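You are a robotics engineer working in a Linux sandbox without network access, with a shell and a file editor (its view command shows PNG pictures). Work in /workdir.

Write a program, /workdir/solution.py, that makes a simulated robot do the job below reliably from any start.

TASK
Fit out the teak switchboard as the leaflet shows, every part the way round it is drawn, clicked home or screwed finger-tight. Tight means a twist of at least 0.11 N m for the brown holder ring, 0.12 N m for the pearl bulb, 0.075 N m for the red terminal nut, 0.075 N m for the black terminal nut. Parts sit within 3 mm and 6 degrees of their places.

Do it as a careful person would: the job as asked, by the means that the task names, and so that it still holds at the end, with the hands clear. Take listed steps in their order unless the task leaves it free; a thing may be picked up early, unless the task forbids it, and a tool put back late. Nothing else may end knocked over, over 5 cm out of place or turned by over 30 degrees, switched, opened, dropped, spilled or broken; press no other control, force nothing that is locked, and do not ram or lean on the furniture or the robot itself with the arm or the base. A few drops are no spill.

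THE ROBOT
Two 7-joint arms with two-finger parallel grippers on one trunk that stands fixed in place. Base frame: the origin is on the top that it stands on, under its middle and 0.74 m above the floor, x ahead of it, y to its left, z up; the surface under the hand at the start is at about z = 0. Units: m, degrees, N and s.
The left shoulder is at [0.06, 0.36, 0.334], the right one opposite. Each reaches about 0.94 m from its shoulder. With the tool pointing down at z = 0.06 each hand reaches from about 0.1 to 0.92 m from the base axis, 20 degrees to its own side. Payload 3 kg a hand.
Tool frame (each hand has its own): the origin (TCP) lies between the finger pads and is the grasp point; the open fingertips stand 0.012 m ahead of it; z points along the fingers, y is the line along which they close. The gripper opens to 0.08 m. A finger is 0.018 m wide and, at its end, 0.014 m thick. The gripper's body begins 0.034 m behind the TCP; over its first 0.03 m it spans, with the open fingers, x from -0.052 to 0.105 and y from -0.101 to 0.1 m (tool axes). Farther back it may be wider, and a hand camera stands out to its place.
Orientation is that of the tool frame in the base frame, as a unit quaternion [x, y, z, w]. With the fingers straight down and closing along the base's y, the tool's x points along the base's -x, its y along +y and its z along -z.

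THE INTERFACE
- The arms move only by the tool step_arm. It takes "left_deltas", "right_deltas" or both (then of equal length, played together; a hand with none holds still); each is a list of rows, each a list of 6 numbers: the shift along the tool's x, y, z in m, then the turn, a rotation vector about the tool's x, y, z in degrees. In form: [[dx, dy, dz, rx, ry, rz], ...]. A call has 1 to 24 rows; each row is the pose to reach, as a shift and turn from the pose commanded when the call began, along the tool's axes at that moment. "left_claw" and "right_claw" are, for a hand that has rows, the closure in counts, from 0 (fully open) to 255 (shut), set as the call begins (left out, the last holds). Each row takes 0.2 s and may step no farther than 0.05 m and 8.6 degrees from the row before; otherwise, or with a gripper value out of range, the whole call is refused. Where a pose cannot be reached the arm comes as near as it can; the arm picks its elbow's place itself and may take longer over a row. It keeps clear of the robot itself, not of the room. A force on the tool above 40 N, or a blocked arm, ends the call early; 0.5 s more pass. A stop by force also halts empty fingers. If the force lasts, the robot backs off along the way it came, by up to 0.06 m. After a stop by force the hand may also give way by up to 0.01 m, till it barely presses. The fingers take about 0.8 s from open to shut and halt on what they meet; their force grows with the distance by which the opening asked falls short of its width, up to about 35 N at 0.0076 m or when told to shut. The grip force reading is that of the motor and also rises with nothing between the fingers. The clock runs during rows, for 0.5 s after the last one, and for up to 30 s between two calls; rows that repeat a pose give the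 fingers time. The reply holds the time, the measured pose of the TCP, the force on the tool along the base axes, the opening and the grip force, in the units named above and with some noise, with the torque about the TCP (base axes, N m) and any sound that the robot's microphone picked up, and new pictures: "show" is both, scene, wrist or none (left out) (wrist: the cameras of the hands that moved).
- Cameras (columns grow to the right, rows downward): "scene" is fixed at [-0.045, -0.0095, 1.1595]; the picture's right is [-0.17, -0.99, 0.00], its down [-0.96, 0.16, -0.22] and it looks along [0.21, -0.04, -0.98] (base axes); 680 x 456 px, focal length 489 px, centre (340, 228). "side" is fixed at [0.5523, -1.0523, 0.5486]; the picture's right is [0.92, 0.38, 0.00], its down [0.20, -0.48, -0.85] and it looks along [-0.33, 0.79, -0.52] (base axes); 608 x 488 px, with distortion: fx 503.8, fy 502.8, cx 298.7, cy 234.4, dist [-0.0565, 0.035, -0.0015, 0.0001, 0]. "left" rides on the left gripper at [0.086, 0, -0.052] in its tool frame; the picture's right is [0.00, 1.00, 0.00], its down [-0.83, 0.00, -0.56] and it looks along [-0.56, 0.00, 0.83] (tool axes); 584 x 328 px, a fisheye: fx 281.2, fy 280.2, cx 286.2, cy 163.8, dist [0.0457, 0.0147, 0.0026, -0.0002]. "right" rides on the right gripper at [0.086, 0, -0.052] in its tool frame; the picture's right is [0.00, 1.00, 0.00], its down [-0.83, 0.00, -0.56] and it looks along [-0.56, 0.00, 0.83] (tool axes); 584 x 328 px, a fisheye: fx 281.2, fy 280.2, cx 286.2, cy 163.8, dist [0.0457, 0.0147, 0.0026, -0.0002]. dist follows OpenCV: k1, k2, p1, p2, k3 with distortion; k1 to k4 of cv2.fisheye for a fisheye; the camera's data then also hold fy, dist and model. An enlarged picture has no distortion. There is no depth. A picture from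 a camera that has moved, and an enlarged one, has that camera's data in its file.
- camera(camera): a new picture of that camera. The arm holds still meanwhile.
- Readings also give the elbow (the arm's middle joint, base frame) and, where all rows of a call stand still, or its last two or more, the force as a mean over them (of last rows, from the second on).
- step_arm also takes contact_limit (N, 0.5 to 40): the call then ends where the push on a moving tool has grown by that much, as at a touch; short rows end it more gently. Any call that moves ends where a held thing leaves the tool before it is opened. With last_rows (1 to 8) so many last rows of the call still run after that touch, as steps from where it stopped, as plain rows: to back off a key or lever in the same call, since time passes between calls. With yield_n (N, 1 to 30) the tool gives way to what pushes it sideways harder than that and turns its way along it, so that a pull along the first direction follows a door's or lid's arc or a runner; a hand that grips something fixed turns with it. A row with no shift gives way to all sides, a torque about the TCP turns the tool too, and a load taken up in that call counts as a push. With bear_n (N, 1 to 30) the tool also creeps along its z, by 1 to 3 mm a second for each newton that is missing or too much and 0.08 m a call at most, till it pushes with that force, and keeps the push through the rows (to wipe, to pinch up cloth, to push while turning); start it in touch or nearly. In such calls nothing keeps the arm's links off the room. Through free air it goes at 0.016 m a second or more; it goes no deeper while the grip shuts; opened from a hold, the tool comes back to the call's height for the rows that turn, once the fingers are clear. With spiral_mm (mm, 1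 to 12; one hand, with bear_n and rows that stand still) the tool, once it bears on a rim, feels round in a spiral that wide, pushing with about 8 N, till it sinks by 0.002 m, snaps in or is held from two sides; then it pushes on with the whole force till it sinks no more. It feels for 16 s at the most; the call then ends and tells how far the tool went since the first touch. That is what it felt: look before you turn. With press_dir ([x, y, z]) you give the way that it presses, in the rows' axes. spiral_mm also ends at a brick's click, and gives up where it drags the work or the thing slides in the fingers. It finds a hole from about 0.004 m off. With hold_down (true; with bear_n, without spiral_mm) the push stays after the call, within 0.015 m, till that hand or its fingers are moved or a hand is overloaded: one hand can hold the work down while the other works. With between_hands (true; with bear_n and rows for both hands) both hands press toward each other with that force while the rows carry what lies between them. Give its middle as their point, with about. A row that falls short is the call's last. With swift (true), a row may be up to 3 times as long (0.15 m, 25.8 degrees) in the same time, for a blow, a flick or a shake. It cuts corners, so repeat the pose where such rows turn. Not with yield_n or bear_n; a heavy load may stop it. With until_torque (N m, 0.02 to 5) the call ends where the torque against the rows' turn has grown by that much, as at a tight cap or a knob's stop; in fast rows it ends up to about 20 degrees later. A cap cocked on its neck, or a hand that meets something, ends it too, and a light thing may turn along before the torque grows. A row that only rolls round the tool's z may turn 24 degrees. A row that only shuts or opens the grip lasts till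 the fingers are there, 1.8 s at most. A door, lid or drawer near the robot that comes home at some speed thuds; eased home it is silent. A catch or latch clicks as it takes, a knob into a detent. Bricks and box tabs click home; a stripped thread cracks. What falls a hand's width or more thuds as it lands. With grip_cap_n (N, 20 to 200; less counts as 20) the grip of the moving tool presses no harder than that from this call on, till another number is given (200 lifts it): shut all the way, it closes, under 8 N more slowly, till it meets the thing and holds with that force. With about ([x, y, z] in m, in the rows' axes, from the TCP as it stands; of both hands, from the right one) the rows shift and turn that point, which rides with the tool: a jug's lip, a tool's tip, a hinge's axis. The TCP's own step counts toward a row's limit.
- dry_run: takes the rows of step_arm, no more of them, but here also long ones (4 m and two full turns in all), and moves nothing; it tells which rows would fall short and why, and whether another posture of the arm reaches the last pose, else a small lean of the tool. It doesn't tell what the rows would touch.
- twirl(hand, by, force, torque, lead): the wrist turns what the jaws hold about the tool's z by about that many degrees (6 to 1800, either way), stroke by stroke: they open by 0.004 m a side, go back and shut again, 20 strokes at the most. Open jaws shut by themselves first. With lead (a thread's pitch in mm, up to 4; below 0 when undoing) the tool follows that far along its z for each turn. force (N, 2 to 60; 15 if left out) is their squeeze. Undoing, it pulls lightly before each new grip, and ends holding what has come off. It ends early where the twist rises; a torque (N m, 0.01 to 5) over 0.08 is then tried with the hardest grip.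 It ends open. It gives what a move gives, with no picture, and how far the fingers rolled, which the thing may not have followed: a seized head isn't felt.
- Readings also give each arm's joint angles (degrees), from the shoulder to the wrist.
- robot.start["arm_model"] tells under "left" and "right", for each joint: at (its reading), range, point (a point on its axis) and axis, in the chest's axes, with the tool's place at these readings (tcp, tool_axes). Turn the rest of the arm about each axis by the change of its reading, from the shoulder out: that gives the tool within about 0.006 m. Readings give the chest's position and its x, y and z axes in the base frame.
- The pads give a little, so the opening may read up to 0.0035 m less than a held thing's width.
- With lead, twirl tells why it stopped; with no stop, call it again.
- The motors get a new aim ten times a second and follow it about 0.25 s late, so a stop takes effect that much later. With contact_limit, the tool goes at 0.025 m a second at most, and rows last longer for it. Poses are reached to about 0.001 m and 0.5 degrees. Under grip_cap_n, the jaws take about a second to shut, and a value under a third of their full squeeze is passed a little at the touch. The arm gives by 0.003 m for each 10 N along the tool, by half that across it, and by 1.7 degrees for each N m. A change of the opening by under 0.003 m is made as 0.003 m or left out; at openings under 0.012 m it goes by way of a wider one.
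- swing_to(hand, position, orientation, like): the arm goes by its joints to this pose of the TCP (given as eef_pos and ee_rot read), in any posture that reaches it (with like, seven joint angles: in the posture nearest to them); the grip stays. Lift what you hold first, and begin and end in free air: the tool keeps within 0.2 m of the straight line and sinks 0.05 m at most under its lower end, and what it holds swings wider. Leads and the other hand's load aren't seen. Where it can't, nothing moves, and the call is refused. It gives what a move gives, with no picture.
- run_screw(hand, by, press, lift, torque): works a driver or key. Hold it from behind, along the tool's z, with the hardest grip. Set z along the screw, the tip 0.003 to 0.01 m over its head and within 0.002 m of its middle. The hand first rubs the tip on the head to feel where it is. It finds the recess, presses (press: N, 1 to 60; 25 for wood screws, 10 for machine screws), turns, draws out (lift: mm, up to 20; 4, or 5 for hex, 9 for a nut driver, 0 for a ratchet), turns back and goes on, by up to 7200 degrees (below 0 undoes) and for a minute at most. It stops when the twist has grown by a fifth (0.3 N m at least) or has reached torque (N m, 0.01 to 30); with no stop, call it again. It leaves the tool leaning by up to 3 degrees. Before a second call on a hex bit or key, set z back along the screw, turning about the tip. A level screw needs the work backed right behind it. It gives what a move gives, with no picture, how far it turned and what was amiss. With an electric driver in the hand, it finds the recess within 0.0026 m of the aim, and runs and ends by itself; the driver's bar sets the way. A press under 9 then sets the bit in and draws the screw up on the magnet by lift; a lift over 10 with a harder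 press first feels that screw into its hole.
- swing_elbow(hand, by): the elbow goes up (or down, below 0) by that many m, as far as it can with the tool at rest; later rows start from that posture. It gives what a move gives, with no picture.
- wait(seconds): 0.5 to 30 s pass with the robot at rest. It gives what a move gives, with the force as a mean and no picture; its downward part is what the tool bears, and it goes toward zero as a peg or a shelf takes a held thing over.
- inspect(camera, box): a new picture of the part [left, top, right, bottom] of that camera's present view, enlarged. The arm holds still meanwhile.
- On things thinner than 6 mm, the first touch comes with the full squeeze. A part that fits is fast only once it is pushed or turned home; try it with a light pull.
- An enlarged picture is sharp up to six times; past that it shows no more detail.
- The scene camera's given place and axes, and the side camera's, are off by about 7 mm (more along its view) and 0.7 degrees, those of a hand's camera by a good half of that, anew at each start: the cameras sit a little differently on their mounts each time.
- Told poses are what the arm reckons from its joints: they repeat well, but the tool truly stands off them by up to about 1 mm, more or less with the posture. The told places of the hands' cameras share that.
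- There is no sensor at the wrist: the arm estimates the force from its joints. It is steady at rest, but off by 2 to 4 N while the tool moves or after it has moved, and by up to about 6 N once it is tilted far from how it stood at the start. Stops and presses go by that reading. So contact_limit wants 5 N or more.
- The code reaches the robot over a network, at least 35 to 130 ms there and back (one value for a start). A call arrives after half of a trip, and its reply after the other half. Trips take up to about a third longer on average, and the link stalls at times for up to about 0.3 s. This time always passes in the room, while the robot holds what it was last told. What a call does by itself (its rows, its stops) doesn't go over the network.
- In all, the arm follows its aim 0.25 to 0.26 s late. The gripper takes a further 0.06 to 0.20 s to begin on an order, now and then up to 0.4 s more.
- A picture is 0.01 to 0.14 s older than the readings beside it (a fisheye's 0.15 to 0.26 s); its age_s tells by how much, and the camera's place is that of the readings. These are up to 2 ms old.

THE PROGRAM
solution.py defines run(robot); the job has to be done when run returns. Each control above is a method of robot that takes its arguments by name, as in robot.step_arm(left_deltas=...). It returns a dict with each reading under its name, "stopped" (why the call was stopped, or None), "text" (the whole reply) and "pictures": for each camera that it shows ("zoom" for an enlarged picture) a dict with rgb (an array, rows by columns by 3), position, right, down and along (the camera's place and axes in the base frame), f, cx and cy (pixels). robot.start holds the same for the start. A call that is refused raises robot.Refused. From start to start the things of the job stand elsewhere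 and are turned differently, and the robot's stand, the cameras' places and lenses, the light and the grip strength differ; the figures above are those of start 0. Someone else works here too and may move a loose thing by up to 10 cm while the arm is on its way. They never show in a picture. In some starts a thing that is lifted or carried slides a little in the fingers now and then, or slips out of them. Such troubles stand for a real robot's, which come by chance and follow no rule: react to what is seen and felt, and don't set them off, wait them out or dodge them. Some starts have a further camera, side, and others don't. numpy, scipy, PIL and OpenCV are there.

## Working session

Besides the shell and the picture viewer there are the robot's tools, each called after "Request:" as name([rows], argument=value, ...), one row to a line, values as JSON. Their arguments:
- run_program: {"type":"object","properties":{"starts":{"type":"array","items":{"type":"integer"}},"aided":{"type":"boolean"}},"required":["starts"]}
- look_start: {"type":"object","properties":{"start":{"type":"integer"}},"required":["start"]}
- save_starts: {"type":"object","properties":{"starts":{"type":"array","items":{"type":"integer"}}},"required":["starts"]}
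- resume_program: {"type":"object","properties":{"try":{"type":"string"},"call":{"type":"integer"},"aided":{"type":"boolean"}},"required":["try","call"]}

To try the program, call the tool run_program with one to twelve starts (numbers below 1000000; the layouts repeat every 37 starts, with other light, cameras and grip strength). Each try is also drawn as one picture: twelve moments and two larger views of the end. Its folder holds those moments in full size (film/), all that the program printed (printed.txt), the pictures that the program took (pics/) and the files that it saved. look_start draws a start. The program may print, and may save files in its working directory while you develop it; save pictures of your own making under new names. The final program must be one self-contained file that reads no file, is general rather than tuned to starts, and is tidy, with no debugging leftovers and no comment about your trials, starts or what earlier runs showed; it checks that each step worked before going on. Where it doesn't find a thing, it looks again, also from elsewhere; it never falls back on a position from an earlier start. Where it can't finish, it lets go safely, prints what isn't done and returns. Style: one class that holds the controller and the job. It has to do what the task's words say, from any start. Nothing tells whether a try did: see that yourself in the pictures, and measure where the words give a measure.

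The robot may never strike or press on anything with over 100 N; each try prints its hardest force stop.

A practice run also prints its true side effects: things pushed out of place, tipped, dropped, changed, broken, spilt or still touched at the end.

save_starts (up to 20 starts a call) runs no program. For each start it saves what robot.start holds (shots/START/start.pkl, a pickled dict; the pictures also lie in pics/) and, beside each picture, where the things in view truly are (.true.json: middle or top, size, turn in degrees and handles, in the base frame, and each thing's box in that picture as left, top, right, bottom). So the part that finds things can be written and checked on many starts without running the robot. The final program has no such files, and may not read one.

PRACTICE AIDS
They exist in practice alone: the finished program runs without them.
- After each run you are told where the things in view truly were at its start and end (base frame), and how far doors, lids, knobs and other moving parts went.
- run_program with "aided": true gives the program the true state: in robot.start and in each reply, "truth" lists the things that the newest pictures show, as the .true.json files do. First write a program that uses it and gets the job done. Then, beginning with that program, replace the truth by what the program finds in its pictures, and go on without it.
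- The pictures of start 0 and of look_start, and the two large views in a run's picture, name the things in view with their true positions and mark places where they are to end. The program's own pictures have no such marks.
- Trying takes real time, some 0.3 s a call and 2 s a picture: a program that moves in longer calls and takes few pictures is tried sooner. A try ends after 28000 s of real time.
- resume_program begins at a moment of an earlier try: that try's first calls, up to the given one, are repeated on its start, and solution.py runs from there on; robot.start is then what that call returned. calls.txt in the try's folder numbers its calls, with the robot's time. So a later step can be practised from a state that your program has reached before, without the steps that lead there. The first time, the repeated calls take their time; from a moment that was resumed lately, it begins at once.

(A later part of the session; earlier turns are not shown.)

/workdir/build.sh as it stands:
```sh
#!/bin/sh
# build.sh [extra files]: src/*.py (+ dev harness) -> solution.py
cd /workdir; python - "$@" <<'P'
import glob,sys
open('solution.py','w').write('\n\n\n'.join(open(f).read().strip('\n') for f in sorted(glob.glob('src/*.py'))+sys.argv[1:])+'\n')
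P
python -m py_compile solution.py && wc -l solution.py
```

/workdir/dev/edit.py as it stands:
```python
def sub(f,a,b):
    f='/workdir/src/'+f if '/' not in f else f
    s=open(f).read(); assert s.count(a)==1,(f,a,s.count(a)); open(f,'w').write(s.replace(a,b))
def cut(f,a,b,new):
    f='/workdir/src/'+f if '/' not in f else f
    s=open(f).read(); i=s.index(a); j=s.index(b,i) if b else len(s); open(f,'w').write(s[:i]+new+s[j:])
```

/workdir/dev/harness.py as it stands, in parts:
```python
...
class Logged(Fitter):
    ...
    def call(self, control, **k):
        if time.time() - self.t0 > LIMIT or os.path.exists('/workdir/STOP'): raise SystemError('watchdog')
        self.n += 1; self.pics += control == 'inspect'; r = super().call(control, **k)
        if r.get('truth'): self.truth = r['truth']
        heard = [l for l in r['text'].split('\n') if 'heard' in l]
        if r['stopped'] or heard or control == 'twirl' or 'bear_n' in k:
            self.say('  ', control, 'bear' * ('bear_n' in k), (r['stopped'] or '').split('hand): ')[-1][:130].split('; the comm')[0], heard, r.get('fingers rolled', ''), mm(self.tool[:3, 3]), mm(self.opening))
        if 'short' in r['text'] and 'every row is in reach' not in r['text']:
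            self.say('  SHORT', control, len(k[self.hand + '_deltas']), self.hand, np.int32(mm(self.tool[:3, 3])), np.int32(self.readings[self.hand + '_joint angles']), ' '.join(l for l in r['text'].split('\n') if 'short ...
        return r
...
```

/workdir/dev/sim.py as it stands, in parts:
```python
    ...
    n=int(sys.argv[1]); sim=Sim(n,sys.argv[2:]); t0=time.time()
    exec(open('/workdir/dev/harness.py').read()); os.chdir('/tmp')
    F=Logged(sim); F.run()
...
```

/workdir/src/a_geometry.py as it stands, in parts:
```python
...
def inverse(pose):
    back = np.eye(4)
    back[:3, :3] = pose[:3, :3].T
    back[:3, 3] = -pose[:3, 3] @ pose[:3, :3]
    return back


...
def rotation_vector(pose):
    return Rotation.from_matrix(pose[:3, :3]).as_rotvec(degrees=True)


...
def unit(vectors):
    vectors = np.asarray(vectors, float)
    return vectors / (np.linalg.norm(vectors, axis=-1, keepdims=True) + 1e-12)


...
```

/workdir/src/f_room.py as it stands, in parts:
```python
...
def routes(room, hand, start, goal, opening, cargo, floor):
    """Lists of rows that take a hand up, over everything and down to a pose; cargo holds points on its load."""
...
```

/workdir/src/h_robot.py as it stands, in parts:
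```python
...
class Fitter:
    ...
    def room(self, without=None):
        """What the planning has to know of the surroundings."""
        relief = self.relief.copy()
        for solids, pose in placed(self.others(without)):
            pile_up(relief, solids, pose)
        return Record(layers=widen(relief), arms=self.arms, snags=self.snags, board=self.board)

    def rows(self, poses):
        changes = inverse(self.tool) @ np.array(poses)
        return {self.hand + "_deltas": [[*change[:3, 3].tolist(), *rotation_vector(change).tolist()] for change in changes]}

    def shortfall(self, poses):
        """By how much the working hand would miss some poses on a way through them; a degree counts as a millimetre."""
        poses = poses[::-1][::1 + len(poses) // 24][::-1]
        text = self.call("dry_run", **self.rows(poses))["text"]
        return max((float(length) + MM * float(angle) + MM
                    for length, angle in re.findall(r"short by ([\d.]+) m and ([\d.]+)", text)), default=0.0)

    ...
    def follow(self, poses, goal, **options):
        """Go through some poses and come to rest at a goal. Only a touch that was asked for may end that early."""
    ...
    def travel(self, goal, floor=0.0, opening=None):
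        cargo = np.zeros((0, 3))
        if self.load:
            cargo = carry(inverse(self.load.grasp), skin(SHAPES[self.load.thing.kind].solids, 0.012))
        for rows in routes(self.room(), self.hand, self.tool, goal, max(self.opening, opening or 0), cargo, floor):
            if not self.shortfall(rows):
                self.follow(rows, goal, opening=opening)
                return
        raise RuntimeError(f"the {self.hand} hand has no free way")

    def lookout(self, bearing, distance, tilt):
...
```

Request:
run_program(starts=[13,32,6,18,7,8,9,31,4,12,15,20], aided=true)

```text
start 13: the program ran to its end; ended at 73 s after 138 calls; force stops 0; side effects: none; picture: runs/014_start13/film.png
truly, at the start (base frame, m): red switch module middle [0.112, 0.036, 0.018], turned 116.0 degrees; white switch module middle [0.024, 0.186, 0.018], turned 139.0 degrees; green switch module middle [0.578, -0.016, 0.018], turned -135.0 degrees; speed regulator middle [0.373, -0.557, 0.022], turned -106.0 degrees; black regulator knob middle [0.419, -0.358, 0.008], turned -149.0 degrees; three-pin outlet module middle [0.286, -0.563, 0.017], turned 86.0 degrees; yellow plug-in tester middle [0.262, -0.483, 0.02], turned 16.0 degrees; orange pilot light middle [0.237, -0.108, 0.019], turned 33.0 degrees; blue pilot light middle [0.249, 0.012, 0.019], turned 136.0 degrees; porcelain fuse carrier middle [0.104, -0.054, 0.018], turned -37.0 degrees; porcelain fuse carrier middle [0.44, -0.052, 0.018], turned 59.0 degrees; brown holder ring middle [0.484, 0.244, 0.008], turned 18.0 degrees; pearl bulb middle [0.285, 0.23, 0.037], turned -68.0 degrees; red terminal nut middle [0.455, -0.544, 0.008], turned 160.0 degrees; black terminal nut middle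 [0.222, -0.251, 0.008], turned 0.0 degrees; grey test capacitor middle [0.334, -0.42, 0.025], turned 82.0 degrees
truly, at the end (base frame, m): red switch module middle [0.112, 0.036, 0.018], turned 116.0 degrees; white switch module middle [0.024, 0.186, 0.018], turned 139.0 degrees; green switch module middle [0.578, -0.016, 0.018], turned -135.0 degrees; speed regulator middle [0.373, -0.557, 0.022], turned -106.0 degrees; black regulator knob middle [0.419, -0.358, 0.008], turned -149.0 degrees; three-pin outlet module middle [0.286, -0.563, 0.017], turned 86.0 degrees; yellow plug-in tester middle [0.262, -0.483, 0.02], turned 16.0 degrees; orange pilot light middle [0.237, -0.108, 0.019], turned 33.0 degrees; blue pilot light middle [0.249, 0.012, 0.019], turned 136.0 degrees; porcelain fuse carrier middle [0.104, -0.054, 0.018], turned -37.0 degrees; porcelain fuse carrier middle [0.44, -0.052, 0.018], turned 59.0 degrees; brown holder ring middle [0.484, 0.244, 0.008], turned 18.0 degrees; pearl bulb middle [0.285, 0.23, 0.037], turned -68.0 degrees; red terminal nut middle [0.455, -0.544, 0.008], turned 160.0 degrees; black terminal nut middle [0.222, -0.251, 0.008], turned 0.0 degrees; grey test capacitor middle [0.334, -0.42, 0.025], turned 82.0 degrees
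left ['red switch', 'white switch', 'green switch', 'regulator', 'outlet', 'fuse carrier', 'fuse carrier', 'orange pilot light', 'blue pilot light', 'red nut', 'black nut', 'grey capacitor', 'blue capacitor', 'tester', 'knob', 'holder ring', 'bulb']

start 32: the program ran to its end; ended at 67 s after 136 calls; force stops 0; side effects: none; picture: runs/014_start32/film.png
truly, at the start (base frame, m): red switch module middle [0.066, 0.184, 0.018], turned 17.0 degrees; white switch module middle [0.336, 0.179, 0.018], turned -58.0 degrees; green switch module middle [0.584, 0.216, 0.018], turned -164.0 degrees; speed regulator middle [0.544, -0.3, 0.022], turned -177.0 degrees; black regulator knob middle [0.27, -0.493, 0.008], turned -103.0 degrees; three-pin outlet module middle [0.259, -0.198, 0.017], turned -15.0 degrees; yellow plug-in tester middle [0.44, -0.272, 0.019], turned -168.0 degrees; orange pilot light middle [0.266, 0.156, 0.019], turned -127.0 degrees; blue pilot light middle [0.293, 0.355, 0.019], turned 160.0 degrees; porcelain fuse carrier middle [0.493, -0.079, 0.018], turned 5.0 degrees; porcelain fuse carrier middle [0.431, 0.122, 0.018], turned 63.0 degrees; brown holder ring middle [0.414, 0.399, 0.008], turned 86.0 degrees; pearl bulb middle [0.497, 0.027, 0.037], turned 165.0 degrees; red terminal nut middle [0.405, -0.33, 0.008], turned -16.0 degrees; black terminal nut middle [0.482, -0.578, 0.008], turned -51.0 degrees; grey test capacitor middle [0.283, -0.044, 0.025], turned 46.0 degrees
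truly, at the end (base frame, m): red switch module middle [0.066, 0.184, 0.018], turned 17.0 degrees; white switch module middle [0.336, 0.179, 0.018], turned -58.0 degrees; green switch module middle [0.584, 0.216, 0.018], turned -164.0 degrees; speed regulator middle [0.544, -0.3, 0.022], turned -177.0 degrees; black regulator knob middle [0.27, -0.493, 0.008], turned -103.0 degrees; three-pin outlet module middle [0.259, -0.198, 0.017], turned -15.0 degrees; yellow plug-in tester middle [0.44, -0.272, 0.019], turned -168.0 degrees; orange pilot light middle [0.266, 0.156, 0.019], turned -127.0 degrees; blue pilot light middle [0.293, 0.355, 0.019], turned 160.0 degrees; porcelain fuse carrier middle [0.493, -0.079, 0.018], turned 5.0 degrees; porcelain fuse carrier middle [0.431, 0.122, 0.018], turned 63.0 degrees; brown holder ring middle [0.414, 0.399, 0.008], turned 86.0 degrees; pearl bulb middle [0.497, 0.027, 0.037], turned 165.0 degrees; red terminal nut middle [0.405, -0.33, 0.008], turned -16.0 degrees; black terminal nut middle [0.482, -0.578, 0.008], turned -51.0 degrees; grey test capacitor middle [0.283, -0.044, 0.025], turned 46.0 degrees
left ['red switch', 'white switch', 'green switch', 'regulator', 'outlet', 'fuse carrier', 'fuse carrier', 'orange pilot light', 'blue pilot light', 'red nut', 'black nut', 'grey capacitor', 'blue capacitor', 'tester', 'knob', 'holder ring', 'bulb']

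start 6: the program ran to its end; ended at 76 s after 136 calls; force stops 0; side effects: none; picture: runs/014_start6/film.png
truly, at the start (base frame, m): red switch module middle [0.541, 0.315, 0.018], turned 61.0 degrees; white switch module middle [0.506, 0.498, 0.018], turned 86.0 degrees; green switch module middle [0.269, 0.106, 0.018], turned 53.0 degrees; speed regulator middle [0.236, -0.349, 0.022], turned -56.0 degrees; black regulator knob middle [0.172, 0.0, 0.008], turned -99.0 degrees; three-pin outlet module middle [0.413, -0.329, 0.017], turned 17.0 degrees; yellow plug-in tester middle [0.384, -0.397, 0.02], turned 86.0 degrees; orange pilot light middle [0.223, 0.227, 0.019], turned -15.0 degrees; blue pilot light middle [0.393, 0.488, 0.019], turned 26.0 degrees; porcelain fuse carrier middle [0.51, 0.239, 0.018], turned 120.0 degrees; porcelain fuse carrier middle [0.206, 0.29, 0.018], turned -5.0 degrees; brown holder ring middle [0.284, 0.49, 0.008], turned 175.0 degrees; pearl bulb middle [0.298, 0.248, 0.037], turned 150.0 degrees; red terminal nut middle [0.522, -0.275, 0.008], turned -60.0 degrees; black terminal nut middle [0.328, -0.328, 0.008], turned 152.0 degrees; grey test capacitor middle [0.229, -0.203, 0.025], turned -49.0 degrees
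truly, at the end (base frame, m): red switch module middle [0.541, 0.315, 0.018], turned 61.0 degrees; white switch module middle [0.506, 0.498, 0.018], turned 86.0 degrees; green switch module middle [0.269, 0.106, 0.018], turned 53.0 degrees; speed regulator middle [0.236, -0.349, 0.022], turned -56.0 degrees; black regulator knob middle [0.172, 0.0, 0.008], turned -99.0 degrees; three-pin outlet module middle [0.413, -0.329, 0.017], turned 17.0 degrees; yellow plug-in tester middle [0.384, -0.397, 0.02], turned 86.0 degrees; orange pilot light middle [0.223, 0.227, 0.019], turned -15.0 degrees; blue pilot light middle [0.393, 0.488, 0.019], turned 26.0 degrees; porcelain fuse carrier middle [0.51, 0.239, 0.018], turned 120.0 degrees; porcelain fuse carrier middle [0.206, 0.29, 0.018], turned -5.0 degrees; brown holder ring middle [0.284, 0.49, 0.008], turned 175.0 degrees; pearl bulb middle [0.298, 0.248, 0.037], turned 150.0 degrees; red terminal nut middle [0.522, -0.275, 0.008], turned -60.0 degrees; black terminal nut middle [0.328, -0.328, 0.008], turned 152.0 degrees; grey test capacitor middle [0.229, -0.203, 0.025], turned -49.0 degrees
left ['red switch', 'white switch', 'green switch', 'regulator', 'outlet', 'fuse carrier', 'fuse carrier', 'orange pilot light', 'blue pilot light', 'red nut', 'black nut', 'grey capacitor', 'blue capacitor', 'tester', 'knob', 'holder ring', 'bulb']

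start 18: the program ran to its end; ended at 80 s after 137 calls; force stops 0; side effects: none; picture: runs/014_start18/film.png
truly, at the start (base frame, m): red switch module middle [0.137, -0.135, 0.018], turned 90.0 degrees; white switch module middle [0.207, 0.207, 0.018], turned 154.0 degrees; green switch module middle [0.266, -0.224, 0.018], turned 76.0 degrees; speed regulator middle [0.496, -0.199, 0.022], turned 66.0 degrees; black regulator knob middle [0.164, -0.405, 0.008], turned -153.0 degrees; three-pin outlet module middle [0.261, -0.469, 0.017], turned -13.0 degrees; yellow plug-in tester middle [0.268, -0.602, 0.02], turned 5.0 degrees; orange pilot light middle [0.282, -0.14, 0.019], turned 72.0 degrees; blue pilot light middle [0.262, -0.078, 0.019], turned -37.0 degrees; porcelain fuse carrier middle [0.135, 0.209, 0.018], turned -2.0 degrees; porcelain fuse carrier middle [0.498, -0.118, 0.018], turned 119.0 degrees; brown holder ring middle [0.229, 0.112, 0.008], turned 48.0 degrees; pearl bulb middle [0.614, 0.143, 0.037], turned 171.0 degrees; red terminal nut middle [0.438, -0.455, 0.008], turned -24.0 degrees; black terminal nut middle [0.159, -0.273, 0.008], turned -159.0 degrees; grey test capacitor middle [0.501, -0.491, 0.025], turned 92.0 degrees
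truly, at the end (base frame, m): red switch module middle [0.137, -0.135, 0.018], turned 90.0 degrees; white switch module middle [0.207, 0.207, 0.018], turned 154.0 degrees; green switch module middle [0.266, -0.224, 0.018], turned 76.0 degrees; speed regulator middle [0.496, -0.199, 0.022], turned 66.0 degrees; black regulator knob middle [0.164, -0.405, 0.008], turned -153.0 degrees; three-pin outlet module middle [0.261, -0.469, 0.017], turned -13.0 degrees; yellow plug-in tester middle [0.268, -0.602, 0.02], turned 5.0 degrees; orange pilot light middle [0.282, -0.14, 0.019], turned 72.0 degrees; blue pilot light middle [0.262, -0.078, 0.019], turned -37.0 degrees; porcelain fuse carrier middle [0.135, 0.209, 0.018], turned -2.0 degrees; porcelain fuse carrier middle [0.498, -0.118, 0.018], turned 119.0 degrees; brown holder ring middle [0.229, 0.112, 0.008], turned 48.0 degrees; pearl bulb middle [0.614, 0.143, 0.037], turned 171.0 degrees; red terminal nut middle [0.438, -0.455, 0.008], turned -24.0 degrees; black terminal nut middle [0.159, -0.273, 0.008], turned -159.0 degrees; grey test capacitor middle [0.501, -0.491, 0.025], turned 92.0 degrees
left ['red switch', 'white switch', 'green switch', 'regulator', 'outlet', 'fuse carrier', 'fuse carrier', 'orange pilot light', 'blue pilot light', 'red nut', 'black nut', 'grey capacitor', 'blue capacitor', 'tester', 'knob', 'holder ring', 'bulb']

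start 7: the program ran to its end; ended at 72 s after 136 calls; force stops 0; side effects: none; picture: runs/014_start7/film.png
truly, at the start (base frame, m): red switch module middle [0.377, 0.238, 0.018], turned 7.0 degrees; white switch module middle [0.274, 0.07, 0.018], turned -52.0 degrees; green switch module middle [0.239, 0.199, 0.018], turned 47.0 degrees; speed regulator middle [0.2, 0.022, 0.022], turned -26.0 degrees; black regulator knob middle [0.268, -0.356, 0.008], turned -157.0 degrees; three-pin outlet module middle [0.213, -0.217, 0.017], turned 59.0 degrees; yellow plug-in tester middle [0.3, -0.232, 0.02], turned -167.0 degrees; orange pilot light middle [0.519, -0.047, 0.019], turned 38.0 degrees; blue pilot light middle [0.373, 0.414, 0.019], turned 91.0 degrees; porcelain fuse carrier middle [0.07, 0.222, 0.018], turned 105.0 degrees; porcelain fuse carrier middle [0.319, 0.187, 0.018], turned 140.0 degrees; brown holder ring middle [0.478, 0.158, 0.008], turned 138.0 degrees; pearl bulb middle [0.294, 0.412, 0.037], turned 29.0 degrees; red terminal nut middle [0.451, -0.295, 0.008], turned -34.0 degrees; black terminal nut middle [0.492, -0.186, 0.008], turned 138.0 degrees; grey test capacitor middle [0.427, -0.363, 0.025], turned 102.0 degrees
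truly, at the end (base frame, m): red switch module middle [0.377, 0.238, 0.018], turned 7.0 degrees; white switch module middle [0.274, 0.07, 0.018], turned -52.0 degrees; green switch module middle [0.239, 0.199, 0.018], turned 47.0 degrees; speed regulator middle [0.2, 0.022, 0.022], turned -26.0 degrees; black regulator knob middle [0.268, -0.356, 0.008], turned -157.0 degrees; three-pin outlet module middle [0.213, -0.217, 0.017], turned 59.0 degrees; yellow plug-in tester middle [0.3, -0.232, 0.02], turned -167.0 degrees; orange pilot light middle [0.519, -0.047, 0.019], turned 38.0 degrees; blue pilot light middle [0.373, 0.414, 0.019], turned 91.0 degrees; porcelain fuse carrier middle [0.07, 0.222, 0.018], turned 105.0 degrees; porcelain fuse carrier middle [0.319, 0.187, 0.018], turned 140.0 degrees; brown holder ring middle [0.478, 0.158, 0.008], turned 138.0 degrees; pearl bulb middle [0.294, 0.412, 0.037], turned 29.0 degrees; red terminal nut middle [0.451, -0.295, 0.008], turned -34.0 degrees; black terminal nut middle [0.492, -0.186, 0.008], turned 138.0 degrees; grey test capacitor middle [0.427, -0.363, 0.025], turned 102.0 degrees
left ['red switch', 'white switch', 'green switch', 'regulator', 'outlet', 'fuse carrier', 'fuse carrier', 'orange pilot light', 'blue pilot light', 'red nut', 'black nut', 'grey capacitor', 'blue capacitor', 'tester', 'knob', 'holder ring', 'bulb']

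start 8: the program ran to its end; ended at 76 s after 136 calls; force stops 0; side effects: none; picture: runs/014_start8/film.png
truly, at the start (base frame, m): red switch module middle [0.362, 0.22, 0.018], turned -2.0 degrees; white switch module middle [0.276, -0.091, 0.018], turned 26.0 degrees; green switch module middle [0.496, 0.016, 0.018], turned 132.0 degrees; speed regulator middle [0.169, -0.132, 0.022], turned 149.0 degrees; black regulator knob middle [0.456, -0.313, 0.008], turned -4.0 degrees; three-pin outlet module middle [0.482, -0.204, 0.017], turned 70.0 degrees; yellow plug-in tester middle [0.345, -0.262, 0.02], turned -108.0 degrees; orange pilot light middle [0.454, 0.399, 0.019], turned 106.0 degrees; blue pilot light middle [0.256, 0.086, 0.019], turned -110.0 degrees; porcelain fuse carrier middle [0.229, 0.394, 0.018], turned 120.0 degrees; porcelain fuse carrier middle [0.484, 0.14, 0.018], turned -122.0 degrees; brown holder ring middle [0.485, -0.094, 0.008], turned 143.0 degrees; pearl bulb middle [0.209, 0.218, 0.037], turned 123.0 degrees; red terminal nut middle [0.433, -0.258, 0.008], turned 22.0 degrees; black terminal nut middle [0.273, -0.286, 0.008], turned 169.0 degrees; grey test capacitor middle [0.315, -0.406, 0.025], turned -30.0 degrees
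truly, at the end (base frame, m): red switch module middle [0.362, 0.22, 0.018], turned -2.0 degrees; white switch module middle [0.276, -0.091, 0.018], turned 26.0 degrees; green switch module middle [0.496, 0.016, 0.018], turned 132.0 degrees; speed regulator middle [0.169, -0.132, 0.022], turned 149.0 degrees; black regulator knob middle [0.456, -0.313, 0.008], turned -4.0 degrees; three-pin outlet module middle [0.482, -0.204, 0.017], turned 70.0 degrees; yellow plug-in tester middle [0.345, -0.262, 0.02], turned -108.0 degrees; orange pilot light middle [0.454, 0.399, 0.019], turned 106.0 degrees; blue pilot light middle [0.256, 0.086, 0.019], turned -110.0 degrees; porcelain fuse carrier middle [0.229, 0.394, 0.018], turned 120.0 degrees; porcelain fuse carrier middle [0.484, 0.14, 0.018], turned -122.0 degrees; brown holder ring middle [0.485, -0.094, 0.008], turned 143.0 degrees; pearl bulb middle [0.209, 0.218, 0.037], turned 123.0 degrees; red terminal nut middle [0.433, -0.258, 0.008], turned 22.0 degrees; black terminal nut middle [0.273, -0.286, 0.008], turned 169.0 degrees; grey test capacitor middle [0.315, -0.406, 0.025], turned -30.0 degrees
left ['red switch', 'white switch', 'green switch', 'regulator', 'outlet', 'fuse carrier', 'fuse carrier', 'orange pilot light', 'blue pilot light', 'red nut', 'black nut', 'grey capacitor', 'blue capacitor', 'tester', 'knob', 'holder ring', 'bulb']

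start 9: the program ran to its end; ended at 72 s after 136 calls; force stops 0; side effects: none; picture: runs/014_start9/film.png
truly, at the start (base frame, m): red switch module middle [0.276, 0.394, 0.018], turned -51.0 degrees; white switch module middle [0.269, 0.128, 0.018], turned 79.0 degrees; green switch module middle [0.368, 0.34, 0.018], turned -106.0 degrees; speed regulator middle [0.188, 0.137, 0.022], turned -151.0 degrees; black regulator knob middle [0.374, -0.37, 0.008], turned -27.0 degrees; three-pin outlet module middle [0.082, -0.141, 0.017], turned -133.0 degrees; yellow plug-in tester middle [0.455, -0.376, 0.02], turned -77.0 degrees; orange pilot light middle [0.515, 0.22, 0.019], turned 0.0 degrees; blue pilot light middle [0.542, 0.378, 0.019], turned 52.0 degrees; porcelain fuse carrier middle [0.471, 0.48, 0.018], turned -155.0 degrees; porcelain fuse carrier middle [0.344, 0.541, 0.018], turned -173.0 degrees; brown holder ring middle [0.07, 0.219, 0.008], turned 6.0 degrees; pearl bulb middle [0.457, 0.3, 0.037], turned 78.0 degrees; red terminal nut middle [0.248, -0.059, 0.008], turned 115.0 degrees; black terminal nut middle [0.277, 0.061, 0.008], turned 29.0 degrees; grey test capacitor middle [0.323, -0.144, 0.025], turned -29.0 degrees
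truly, at the end (base frame, m): red switch module middle [0.276, 0.394, 0.018], turned -51.0 degrees; white switch module middle [0.269, 0.128, 0.018], turned 79.0 degrees; green switch module middle [0.368, 0.34, 0.018], turned -106.0 degrees; speed regulator middle [0.188, 0.137, 0.022], turned -151.0 degrees; black regulator knob middle [0.374, -0.37, 0.008], turned -27.0 degrees; three-pin outlet module middle [0.082, -0.141, 0.017], turned -133.0 degrees; yellow plug-in tester middle [0.455, -0.376, 0.02], turned -77.0 degrees; orange pilot light middle [0.515, 0.22, 0.019], turned 0.0 degrees; blue pilot light middle [0.542, 0.378, 0.019], turned 52.0 degrees; porcelain fuse carrier middle [0.471, 0.48, 0.018], turned -155.0 degrees; porcelain fuse carrier middle [0.344, 0.541, 0.018], turned -173.0 degrees; brown holder ring middle [0.07, 0.219, 0.008], turned 6.0 degrees; pearl bulb middle [0.457, 0.3, 0.037], turned 78.0 degrees; red terminal nut middle [0.248, -0.059, 0.008], turned 115.0 degrees; black terminal nut middle [0.277, 0.061, 0.008], turned 29.0 degrees; grey test capacitor middle [0.323, -0.144, 0.025], turned -29.0 degrees
left ['red switch', 'white switch', 'green switch', 'regulator', 'outlet', 'fuse carrier', 'fuse carrier', 'orange pilot light', 'blue pilot light', 'red nut', 'black nut', 'grey capacitor', 'blue capacitor', 'tester', 'knob', 'holder ring', 'bulb']

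start 31: the program ran to its end; ended at 78 s after 136 calls; force stops 0; side effects: none; picture: runs/014_start31/film.png
truly, at the start (base frame, m): red switch module middle [0.203, 0.11, 0.018], turned 155.0 degrees; white switch module middle [0.226, 0.008, 0.018], turned -112.0 degrees; green switch module middle [0.484, 0.053, 0.018], turned -79.0 degrees; speed regulator middle [0.222, -0.22, 0.022], turned -40.0 degrees; black regulator knob middle [0.226, -0.115, 0.008], turned -175.0 degrees; three-pin outlet module middle [0.361, -0.431, 0.017], turned -180.0 degrees; yellow plug-in tester middle [0.497, -0.415, 0.02], turned 108.0 degrees; orange pilot light middle [0.296, 0.23, 0.019], turned 139.0 degrees; blue pilot light middle [0.39, 0.254, 0.019], turned -53.0 degrees; porcelain fuse carrier middle [0.186, 0.266, 0.018], turned -113.0 degrees; porcelain fuse carrier middle [0.27, 0.06, 0.018], turned 84.0 degrees; brown holder ring middle [0.468, 0.18, 0.008], turned 98.0 degrees; pearl bulb middle [0.29, 0.388, 0.037], turned 89.0 degrees; red terminal nut middle [0.201, -0.38, 0.008], turned -89.0 degrees; black terminal nut middle [0.286, -0.238, 0.008], turned -171.0 degrees; grey test capacitor middle [0.284, -0.147, 0.025], turned 106.0 degrees
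truly, at the end (base frame, m): red switch module middle [0.203, 0.11, 0.018], turned 155.0 degrees; white switch module middle [0.226, 0.008, 0.018], turned -112.0 degrees; green switch module middle [0.484, 0.053, 0.018], turned -79.0 degrees; speed regulator middle [0.222, -0.22, 0.022], turned -40.0 degrees; black regulator knob middle [0.226, -0.115, 0.008], turned -175.0 degrees; three-pin outlet module middle [0.361, -0.431, 0.017], turned -180.0 degrees; yellow plug-in tester middle [0.497, -0.415, 0.02], turned 108.0 degrees; orange pilot light middle [0.296, 0.23, 0.019], turned 139.0 degrees; blue pilot light middle [0.39, 0.254, 0.019], turned -53.0 degrees; porcelain fuse carrier middle [0.186, 0.266, 0.018], turned -113.0 degrees; porcelain fuse carrier middle [0.27, 0.06, 0.018], turned 84.0 degrees; brown holder ring middle [0.468, 0.18, 0.008], turned 98.0 degrees; pearl bulb middle [0.29, 0.388, 0.037], turned 89.0 degrees; red terminal nut middle [0.201, -0.38, 0.008], turned -89.0 degrees; black terminal nut middle [0.286, -0.238, 0.008], turned -171.0 degrees; grey test capacitor middle [0.284, -0.147, 0.025], turned 106.0 degrees
left ['red switch', 'white switch', 'green switch', 'regulator', 'outlet', 'fuse carrier', 'fuse carrier', 'orange pilot light', 'blue pilot light', 'red nut', 'black nut', 'grey capacitor', 'blue capacitor', 'tester', 'knob', 'holder ring', 'bulb']

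start 4: the program ran to its end; ended at 71 s after 137 calls; force stops 0; side effects: none; picture: runs/014_start4/film.png
truly, at the start (base frame, m): red switch module middle [0.283, 0.315, 0.018], turned -79.0 degrees; white switch module middle [0.425, 0.09, 0.018], turned 140.0 degrees; green switch module middle [0.296, 0.053, 0.018], turned 0.0 degrees; speed regulator middle [0.164, -0.554, 0.022], turned 40.0 degrees; black regulator knob middle [0.268, -0.181, 0.008], turned -29.0 degrees; three-pin outlet module middle [0.25, -0.276, 0.017], turned 80.0 degrees; yellow plug-in tester middle [0.47, -0.377, 0.02], turned -76.0 degrees; orange pilot light middle [0.509, 0.313, 0.019], turned -159.0 degrees; blue pilot light middle [0.284, 0.121, 0.019], turned 50.0 degrees; porcelain fuse carrier middle [0.097, 0.094, 0.018], turned 54.0 degrees; porcelain fuse carrier middle [0.183, -0.052, 0.018], turned 53.0 degrees; brown holder ring middle [0.544, 0.153, 0.008], turned 8.0 degrees; pearl bulb middle [0.373, 0.244, 0.037], turned 20.0 degrees; red terminal nut middle [0.535, -0.118, 0.008], turned -90.0 degrees; black terminal nut middle [0.423, -0.533, 0.008], turned 172.0 degrees; grey test capacitor middle [0.486, -0.135, 0.025], turned 25.0 degrees
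truly, at the end (base frame, m): red switch module middle [0.283, 0.315, 0.018], turned -79.0 degrees; white switch module middle [0.425, 0.09, 0.018], turned 140.0 degrees; green switch module middle [0.296, 0.053, 0.018], turned 0.0 degrees; speed regulator middle [0.164, -0.554, 0.022], turned 40.0 degrees; black regulator knob middle [0.268, -0.181, 0.008], turned -29.0 degrees; three-pin outlet module middle [0.25, -0.276, 0.017], turned 80.0 degrees; yellow plug-in tester middle [0.47, -0.377, 0.02], turned -76.0 degrees; orange pilot light middle [0.509, 0.313, 0.019], turned -159.0 degrees; blue pilot light middle [0.284, 0.121, 0.019], turned 50.0 degrees; porcelain fuse carrier middle [0.097, 0.094, 0.018], turned 54.0 degrees; porcelain fuse carrier middle [0.183, -0.052, 0.018], turned 53.0 degrees; brown holder ring middle [0.544, 0.153, 0.008], turned 8.0 degrees; pearl bulb middle [0.373, 0.244, 0.037], turned 20.0 degrees; red terminal nut middle [0.535, -0.118, 0.008], turned -90.0 degrees; black terminal nut middle [0.423, -0.533, 0.008], turned 172.0 degrees; grey test capacitor middle [0.486, -0.135, 0.025], turned 25.0 degrees
left ['red switch', 'white switch', 'green switch', 'regulator', 'outlet', 'fuse carrier', 'fuse carrier', 'orange pilot light', 'blue pilot light', 'red nut', 'black nut', 'grey capacitor', 'blue capacitor', 'tester', 'knob', 'holder ring', 'bulb']

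start 12: the program ran to its end; ended at 76 s after 136 calls; force stops 0; side effects: none; picture: runs/014_start12/film.png
truly, at the start (base frame, m): red switch module middle [0.361, 0.286, 0.018], turned 17.0 degrees; white switch module middle [0.203, 0.208, 0.018], turned -159.0 degrees; green switch module middle [0.492, 0.108, 0.018], turned -167.0 degrees; speed regulator middle [0.173, -0.11, 0.022], turned -79.0 degrees; black regulator knob middle [0.505, -0.153, 0.008], turned -36.0 degrees; three-pin outlet module middle [0.363, -0.425, 0.017], turned 167.0 degrees; yellow plug-in tester middle [0.265, -0.254, 0.02], turned -166.0 degrees; orange pilot light middle [0.17, 0.043, 0.019], turned 132.0 degrees; blue pilot light middle [0.361, 0.226, 0.019], turned -66.0 degrees; porcelain fuse carrier middle [0.489, -0.007, 0.018], turned -30.0 degrees; porcelain fuse carrier middle [0.196, -0.02, 0.018], turned -15.0 degrees; brown holder ring middle [0.223, 0.296, 0.008], turned 168.0 degrees; pearl bulb middle [0.639, 0.225, 0.037], turned 121.0 degrees; red terminal nut middle [0.505, -0.351, 0.008], turned 65.0 degrees; black terminal nut middle [0.473, -0.231, 0.008], turned 127.0 degrees; grey test capacitor middle [0.275, -0.123, 0.025], turned 6.0 degrees
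truly, at the end (base frame, m): red switch module middle [0.361, 0.286, 0.018], turned 17.0 degrees; white switch module middle [0.203, 0.208, 0.018], turned -159.0 degrees; green switch module middle [0.492, 0.108, 0.018], turned -167.0 degrees; speed regulator middle [0.173, -0.11, 0.022], turned -79.0 degrees; black regulator knob middle [0.505, -0.153, 0.008], turned -36.0 degrees; three-pin outlet module middle [0.363, -0.425, 0.017], turned 167.0 degrees; yellow plug-in tester middle [0.265, -0.254, 0.02], turned -166.0 degrees; orange pilot light middle [0.17, 0.043, 0.019], turned 132.0 degrees; blue pilot light middle [0.361, 0.226, 0.019], turned -66.0 degrees; porcelain fuse carrier middle [0.489, -0.007, 0.018], turned -30.0 degrees; porcelain fuse carrier middle [0.196, -0.02, 0.018], turned -15.0 degrees; brown holder ring middle [0.223, 0.296, 0.008], turned 168.0 degrees; pearl bulb middle [0.639, 0.225, 0.037], turned 121.0 degrees; red terminal nut middle [0.505, -0.351, 0.008], turned 65.0 degrees; black terminal nut middle [0.473, -0.231, 0.008], turned 127.0 degrees; grey test capacitor middle [0.275, -0.123, 0.025], turned 6.0 degrees
left ['red switch', 'white switch', 'green switch', 'regulator', 'outlet', 'fuse carrier', 'fuse carrier', 'orange pilot light', 'blue pilot light', 'red nut', 'black nut', 'grey capacitor', 'blue capacitor', 'tester', 'knob', 'holder ring', 'bulb']

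start 15: the program ran to its end; ended at 81 s after 136 calls; force stops 0; side effects: none; picture: runs/014_start15/film.png
truly, at the start (base frame, m): red switch module middle [0.52, 0.086, 0.018], turned -13.0 degrees; white switch module middle [0.174, 0.022, 0.018], turned 133.0 degrees; green switch module middle [0.243, 0.171, 0.018], turned -131.0 degrees; speed regulator middle [0.299, -0.266, 0.022], turned 68.0 degrees; black regulator knob middle [0.5, -0.12, 0.008], turned 102.0 degrees; three-pin outlet module middle [0.268, -0.496, 0.017], turned -72.0 degrees; yellow plug-in tester middle [0.403, -0.284, 0.02], turned -137.0 degrees; orange pilot light middle [0.263, 0.012, 0.019], turned 56.0 degrees; blue pilot light middle [0.46, 0.193, 0.019], turned 109.0 degrees; porcelain fuse carrier middle [0.398, 0.151, 0.018], turned -68.0 degrees; porcelain fuse carrier middle [0.494, -0.002, 0.018], turned 134.0 degrees; brown holder ring middle [0.564, 0.179, 0.008], turned 159.0 degrees; pearl bulb middle [0.369, 0.251, 0.037], turned -45.0 degrees; red terminal nut middle [0.469, -0.226, 0.008], turned -178.0 degrees; black terminal nut middle [0.471, -0.521, 0.008], turned -141.0 degrees; grey test capacitor middle [0.491, -0.374, 0.025], turned 82.0 degrees
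truly, at the end (base frame, m): red switch module middle [0.52, 0.086, 0.018], turned -13.0 degrees; white switch module middle [0.174, 0.022, 0.018], turned 133.0 degrees; green switch module middle [0.243, 0.171, 0.018], turned -131.0 degrees; speed regulator middle [0.299, -0.266, 0.022], turned 68.0 degrees; black regulator knob middle [0.5, -0.12, 0.008], turned 102.0 degrees; three-pin outlet module middle [0.268, -0.496, 0.017], turned -72.0 degrees; yellow plug-in tester middle [0.403, -0.284, 0.02], turned -137.0 degrees; orange pilot light middle [0.263, 0.012, 0.019], turned 56.0 degrees; blue pilot light middle [0.46, 0.193, 0.019], turned 109.0 degrees; porcelain fuse carrier middle [0.398, 0.151, 0.018], turned -68.0 degrees; porcelain fuse carrier middle [0.494, -0.002, 0.018], turned 134.0 degrees; brown holder ring middle [0.564, 0.179, 0.008], turned 159.0 degrees; pearl bulb middle [0.369, 0.251, 0.037], turned -45.0 degrees; red terminal nut middle [0.469, -0.226, 0.008], turned -178.0 degrees; black terminal nut middle [0.471, -0.521, 0.008], turned -141.0 degrees; grey test capacitor middle [0.491, -0.374, 0.025], turned 82.0 degrees
left ['red switch', 'white switch', 'green switch', 'regulator', 'outlet', 'fuse carrier', 'fuse carrier', 'orange pilot light', 'blue pilot light', 'red nut', 'black nut', 'grey capacitor', 'blue capacitor', 'tester', 'knob', 'holder ring', 'bulb']

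start 20: the program ran to its end; ended at 71 s after 136 calls; force stops 0; side effects: none; picture: runs/014_start20/film.png
truly, at the start (base frame, m): red switch module middle [0.288, 0.294, 0.018], turned 29.0 degrees; white switch module middle [0.254, 0.15, 0.018], turned 164.0 degrees; green switch module middle [0.152, -0.145, 0.018], turned -140.0 degrees; speed regulator middle [0.462, -0.203, 0.022], turned -14.0 degrees; black regulator knob middle [0.427, -0.364, 0.008], turned 171.0 degrees; three-pin outlet module middle [0.072, -0.136, 0.017], turned 55.0 degrees; yellow plug-in tester middle [0.264, -0.348, 0.02], turned 19.0 degrees; orange pilot light middle [0.456, 0.098, 0.019], turned 154.0 degrees; blue pilot light middle [0.088, 0.111, 0.019], turned -25.0 degrees; porcelain fuse carrier middle [0.331, 0.126, 0.018], turned -25.0 degrees; porcelain fuse carrier middle [0.157, 0.083, 0.018], turned 178.0 degrees; brown holder ring middle [0.454, -0.061, 0.008], turned 69.0 degrees; pearl bulb middle [0.413, 0.161, 0.037], turned 114.0 degrees; red terminal nut middle [0.289, -0.475, 0.008], turned -15.0 degrees; black terminal nut middle [0.342, -0.283, 0.008], turned -11.0 degrees; grey test capacitor middle [0.466, -0.279, 0.025], turned -180.0 degrees
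truly, at the end (base frame, m): red switch module middle [0.288, 0.294, 0.018], turned 29.0 degrees; white switch module middle [0.254, 0.15, 0.018], turned 164.0 degrees; green switch module middle [0.152, -0.145, 0.018], turned -140.0 degrees; speed regulator middle [0.462, -0.203, 0.022], turned -14.0 degrees; black regulator knob middle [0.427, -0.364, 0.008], turned 171.0 degrees; three-pin outlet module middle [0.072, -0.136, 0.017], turned 55.0 degrees; yellow plug-in tester middle [0.264, -0.348, 0.02], turned 19.0 degrees; orange pilot light middle [0.456, 0.098, 0.019], turned 154.0 degrees; blue pilot light middle [0.088, 0.111, 0.019], turned -25.0 degrees; porcelain fuse carrier middle [0.331, 0.126, 0.018], turned -25.0 degrees; porcelain fuse carrier middle [0.157, 0.083, 0.018], turned 178.0 degrees; brown holder ring middle [0.454, -0.061, 0.008], turned 69.0 degrees; pearl bulb middle [0.413, 0.161, 0.037], turned 114.0 degrees; red terminal nut middle [0.289, -0.475, 0.008], turned -15.0 degrees; black terminal nut middle [0.342, -0.283, 0.008], turned -11.0 degrees; grey test capacitor middle [0.466, -0.279, 0.025], turned -180.0 degrees
left ['red switch', 'white switch', 'green switch', 'regulator', 'outlet', 'fuse carrier', 'fuse carrier', 'orange pilot light', 'blue pilot light', 'red nut', 'black nut', 'grey capacitor', 'blue capacitor', 'tester', 'knob', 'holder ring', 'bulb']
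```

```bash
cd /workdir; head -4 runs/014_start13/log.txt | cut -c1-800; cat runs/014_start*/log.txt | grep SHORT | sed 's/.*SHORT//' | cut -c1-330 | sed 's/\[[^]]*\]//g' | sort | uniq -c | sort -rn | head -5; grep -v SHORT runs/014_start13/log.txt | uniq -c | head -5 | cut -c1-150
```

```text
   cal [ 329.4 -180.2   41.8] -89.95 [ 5.2  0.1 -0.7] 0.91
[55 p16 63s]   SHORT dry_run 20 left [ 357 -197  232] [  21   27   45  105  -23   56 -145] left hand would fall short: row 13, 14, 15, 16, 17, 18, 19, 20 (row 13: joint 2, 7 at its end (1 is at the shoulder); short by 0.025 m and 152.0 degrees; another posture of the arm reaches the last pose)
[56 p16 63s]   SHORT dry_run 20 left [ 357 -197  232] [  21   27   45  105  -23   56 -145] left hand would fall short: row 13, 14, 15, 16, 17, 18, 19, 20 (row 13: joint 2, 7 at its end (1 is at the shoulder); short by 0.025 m and 152.0 degrees; another posture of the arm reaches the last pose)
[57 p16 63s]   SHORT dry_run 22 left [ 357 -197  232] [  21   27   45  105  -23   56 -145] left hand would fall short: row 14, 15, 16, 17, 18, 19, 20, 21, 22 (row 14: joint 2, 7 at its end (1 is at the shoulder); short by 0.016 m and 139.0 degrees; another posture of the arm reaches the last pose)
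    168  dry_run 22 left   left hand would fall short: row 15, 16, 17, 18, 19, 20, 21, 22 (row 15: joint 2, 7 at its end (1 is at the shoulder); short by 0.012 m and 130.0 degrees; another posture of the arm reaches the last pose)
    168  dry_run 19 left   left hand would fall short: row 13, 14, 15, 16, 17, 18, 19 (row 13: joint 2, 7 at its end (1 is at the shoulder); short by 0.021 m and 145.0 degrees; another posture of the arm reaches the last pose)
     84  dry_run 22 left   left hand would fall short: row 14, 15, 16, 17, 18, 19, 20, 21, 22 (row 14: joint 2, 7 at its end (1 is at the shoulder); short by 0.016 m and 142.0 degrees; another posture of the arm reaches the last pose)
     84  dry_run 21 left   left hand would fall short: row 14, 15, 16, 17, 18, 19, 20, 21 (row 14: joint 2, 7 at its end (1 is at the shoulder); short by 0.012 m and 135.0 degrees; another posture of the arm reaches the last pose)
     84  dry_run 19 left   left hand would fall short: row 13, 14, 15, 16, 17, 18, 19 (row 13: joint 2, 7 at its end (1 is at the shoulder); short by 0.023 m and 145.0 degrees; another posture of the arm reaches the last pose)
      1    cal [ 329.4 -180.2   41.8] -89.95 [ 5.2  0.1 -0.7] 0.91
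      3 Setback: the left hand has no free way.
      1 Stopped: no way to go on was found.
      4 Setback: the left hand has no free way.
      1 Not fitted: red switch, white switch, green switch, regulator, outlet, fuse carrier, fuse carrier, orange pilot light, blue pilot light, red n
```

```bash
cd /workdir; cat > /tmp/e2.py <<'E'
exec(open('/workdir/dev/edit.py').read())
cut('h_robot.py','    def rows(','    def shortfall(','''    def rows(self, poses):
        """Poses as the robot takes them; their turns run on past half a circle."""
        rows, swing = [], np.zeros(3)
        for change in inverse(self.tool) @ np.array(poses):
            least = rotation_vector(change)
            swing = least + 360 * unit(least) * round((swing - least) @ unit(least) / 360)
            rows.append([*change[:3, 3].tolist(), *swing.tolist()])
        return {self.hand + "_deltas": rows}

''')
sub('h_robot.py','''        for rows in routes(self.room(), self.hand, self.tool, goal, max(self.opening, opening or 0), cargo, floor):
            if not self.shortfall(rows):
                self.follow(rows, goal, opening=opening)
                return
        raise RuntimeError(f"the {self.hand} hand has no free way")
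''','''        tried = {}
        for rows in routes(self.room(), self.hand, self.tool, goal, max(self.opening, opening or 0), cargo, floor):
            tried.setdefault(self.shortfall(rows), rows)
            if 0 in tried:
                break
        if not tried:
            raise RuntimeError(f"the {self.hand} hand has no free way")
        self.follow(tried[min(tried)], goal, opening=opening)
''')
sub('/workdir/dev/harness.py',"or os.path.exists('/workdir/STOP')","or self.readings['time_s'] > float(open('/workdir/SIMLIMIT').read()) or os.path.exists('/workdir/STOP')")
E
python /tmp/e2.py; echo 200 > SIMLIMIT; ./build.sh dev/harness.py
```

```text
1833 solution.py
```

Request:
run_program(starts=[32], aided=true)

```text
start 32: the program ran to its end; ended at 201 s after 138 calls; force stops 0; side effects: none; picture: runs/015_start32/film.png
truly, at the start (base frame, m): red switch module middle [0.066, 0.184, 0.018], turned 17.0 degrees; white switch module middle [0.336, 0.179, 0.018], turned -58.0 degrees; green switch module middle [0.584, 0.216, 0.018], turned -164.0 degrees; speed regulator middle [0.544, -0.3, 0.022], turned -177.0 degrees; black regulator knob middle [0.27, -0.493, 0.008], turned -103.0 degrees; three-pin outlet module middle [0.259, -0.198, 0.017], turned -15.0 degrees; yellow plug-in tester middle [0.44, -0.272, 0.019], turned -168.0 degrees; orange pilot light middle [0.266, 0.156, 0.019], turned -127.0 degrees; blue pilot light middle [0.293, 0.355, 0.019], turned 160.0 degrees; porcelain fuse carrier middle [0.493, -0.079, 0.018], turned 5.0 degrees; porcelain fuse carrier middle [0.431, 0.122, 0.018], turned 63.0 degrees; brown holder ring middle [0.414, 0.399, 0.008], turned 86.0 degrees; pearl bulb middle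 [0.497, 0.027, 0.037], turned 165.0 degrees; red terminal nut middle [0.405, -0.33, 0.008], turned -16.0 degrees; black terminal nut middle [0.482, -0.578, 0.008], turned -51.0 degrees; grey test capacitor middle [0.283, -0.044, 0.025], turned 46.0 degrees
truly, at the end (base frame, m): red switch module middle [0.19, 0.099, 0.012], turned 54.0 degrees; white switch module middle [0.336, 0.179, 0.018], turned -58.0 degrees; green switch module middle [0.584, 0.216, 0.018], turned -164.0 degrees; speed regulator middle [0.544, -0.3, 0.022], turned -177.0 degrees; black regulator knob middle [0.27, -0.493, 0.008], turned -103.0 degrees; three-pin outlet module middle [0.259, -0.198, 0.017], turned -15.0 degrees; yellow plug-in tester middle [0.44, -0.272, 0.019], turned -168.0 degrees; orange pilot light middle [0.266, 0.156, 0.019], turned -127.0 degrees; blue pilot light middle [0.293, 0.355, 0.019], turned 160.0 degrees; porcelain fuse carrier middle [0.493, -0.079, 0.018], turned 5.0 degrees; porcelain fuse carrier middle [0.431, 0.122, 0.018], turned 63.0 degrees; brown holder ring middle [0.414, 0.399, 0.008], turned 86.0 degrees; pearl bulb middle [0.497, 0.027, 0.037], turned 165.0 degrees; red terminal nut middle [0.405, -0.33, 0.008], turned -16.0 degrees; black terminal nut middle [0.482, -0.578, 0.008], turned -51.0 degrees; grey test capacitor middle [0.283, -0.044, 0.025], turned 46.0 degrees
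left ['red switch', 'white switch', 'green switch', 'regulator', 'outlet', 'fuse carrier', 'fuse carrier', 'orange pilot light', 'blue pilot light', 'red nut', 'black nut', 'grey capacitor', 'blue capacitor', 'tester', 'knob', 'holder ring', 'bulb']
```

```bash
cd /workdir; grep -v "   rest" runs/015_start32/log.txt | cut -c1-420 | head -50
```

```text
   cal [379.5 -79.3  41.8] -90.02 [ 1.5 -2.3 -5.6] 0.89
   cal [379.5 -80.   41.8] -89.9 [-2.9 -0.6  5.8] 0.89
[67 p20 82s] hunt 26s red switch:0.87@[ 64 184  17]/0 white switch:0.68@[334 179  17]/0 green switch:0.71@[584 216  17]/0 regulator:0.82@[ 543 -299   21]/0 outlet:0.78@[ 258 -198   16]/0 fuse carrier:0.60@[  37 -278   18]/0 fuse carrier:0.74@[430 121  18]/0 orange pilot light:0.83@[264 156  18]/0 blue pilot light:0.83@[292 354  18]/0 red nut:0.91@[ 403 -330    7]/0 black nut:0.88@[ 481 -577    7]/0 grey capacitor:0.7
[67 p20 82s] PICK red switch right move 5.9 cpu 41
[68 p20 82s]   SHORT dry_run 17 right [410 -67 232] [  19   -7   20  142    3   44 -164] right hand would fall short: row 13, 14, 15 (row 13: the arm would meet the other arm; short by 0.017 m and 4.0 degrees; another posture of the arm reaches the last pose)
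[69 p20 82s]   SHORT dry_run 23 right [410 -67 232] [  19   -7   20  142    3   44 -164] right hand would fall short: row 19, 20, 21 (row 19: the arm would meet the other arm; short by 0.009 m and 0.0 degrees; another posture of the arm reaches the last pose)
[73 p22 117s]   measured err [-0.6  0.5 -0.4] yaw 0 tilt 0
[76 p23 121s]   measured err [-0.6  0.6 -0.4] yaw 0 tilt 0
[76 p23 121s]   measured err [-0.6  0.6 -0.4] yaw 0 tilt 0
[79 p23 127s]   took right 24.1 lean 10 [ 60  28  25 129  -5  22 -18]
[80 p23 127s]   SHORT dry_run 15 right [ 70 185  68] [ 60  28  25 129  -5  22 -18] right hand would fall short: row 2 (row 2: the arm would meet the other arm; short by 0.02 m and 0.0 degrees; another posture of the arm reaches the last pose)
[81 p23 127s]   SHORT dry_run 15 right [ 70 185  68] [ 60  28  25 129  -5  22 -18] right hand would fall short: row 3 (row 3: the arm would meet the other arm; short by 0.05 m and 0.0 degrees; another posture of the arm reaches the last pose)
[83 p23 131s]    step_arm  the held thing left the tool ['heard: thud']  [300.9 113.8 127.8] 0.0
Setback: the red switch slipped out of the fingers.
[132 p39 180s] hunt 1s red switch:0.72@[189 100  11]/85
[132 p39 180s] PICK red switch right move 6.4 cpu 54
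Traceback (most recent call last):
  File "solution.py", line 1829, in run
    try: F.run()
         ~~~~~^^
  File "solution.py", line 1759, in run
    self.persist(lambda attempt: self.advance(part), ATTEMPTS)
    ~~~~~~~~~~~~^^^^^^^^^^^^^^^^^^^^^^^^^^^^^^^^^^^^^^^^^^^^^^
  File "solution.py", line 1725, in persist
    if task(attempt):
       ~~~~^^^^^^^^^
  File "solution.py", line 1759, in <lambda>
    self.persist(lambda attempt: self.advance(part), ATTEMPTS)
                                 ~~~~~~~~~~~~^^^^^^
  File "solution.py", line 1807, in advance
    return super().advance(part)
           ~~~~~~~~~~~~~~~^^^^^^
  File "solution.py", line 1738, in advance
    self.pick(*self.next_to_take(part))
    ~~~~~~~~~^^^^^^^^^^^^^^^^^^^^^^^^^^
  File "solution.py", line 1822, in pick
    super().pick(thing, way); self.say('  took', self.hand, mm(self.opening), 'lean', round(180 - lean(self.tool)), np.int32(self.readings[self.hand + '_joint angles']))
    ~~~~~~~~~~~~^^^^^^^^^^^^
  File "solution.py", line 1590, in pick
    first = self.examine(thing)
  File "solution.py", line 1513, in examine
    self.take_stock([self.look(expected, 0.18)], thorough=False)
                     ~~~~~~~~~^^^^^^^^^^^^^^^^
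  File "solution.py", line 1802, in look
    v = super().look(*a)
  File "solution.py", line 1369, in look
    view = make_view(self.call("inspect", camera=self.hand, box=box)["pictures"]["zoom"])
                     ~~~~~~~~~^^^^^^^^^^^^^^^^^^^^^^^^^^^^^^^^^^^^^^
  File "solution.py", line 1792, in call
    if time.time() - self.t0 > LIMIT or self.readings['time_s'] > float(open('/workdir/SIMLIMIT').read()) or os.path.exists('/workdir/STOP'): raise SystemError('watchdog')
```

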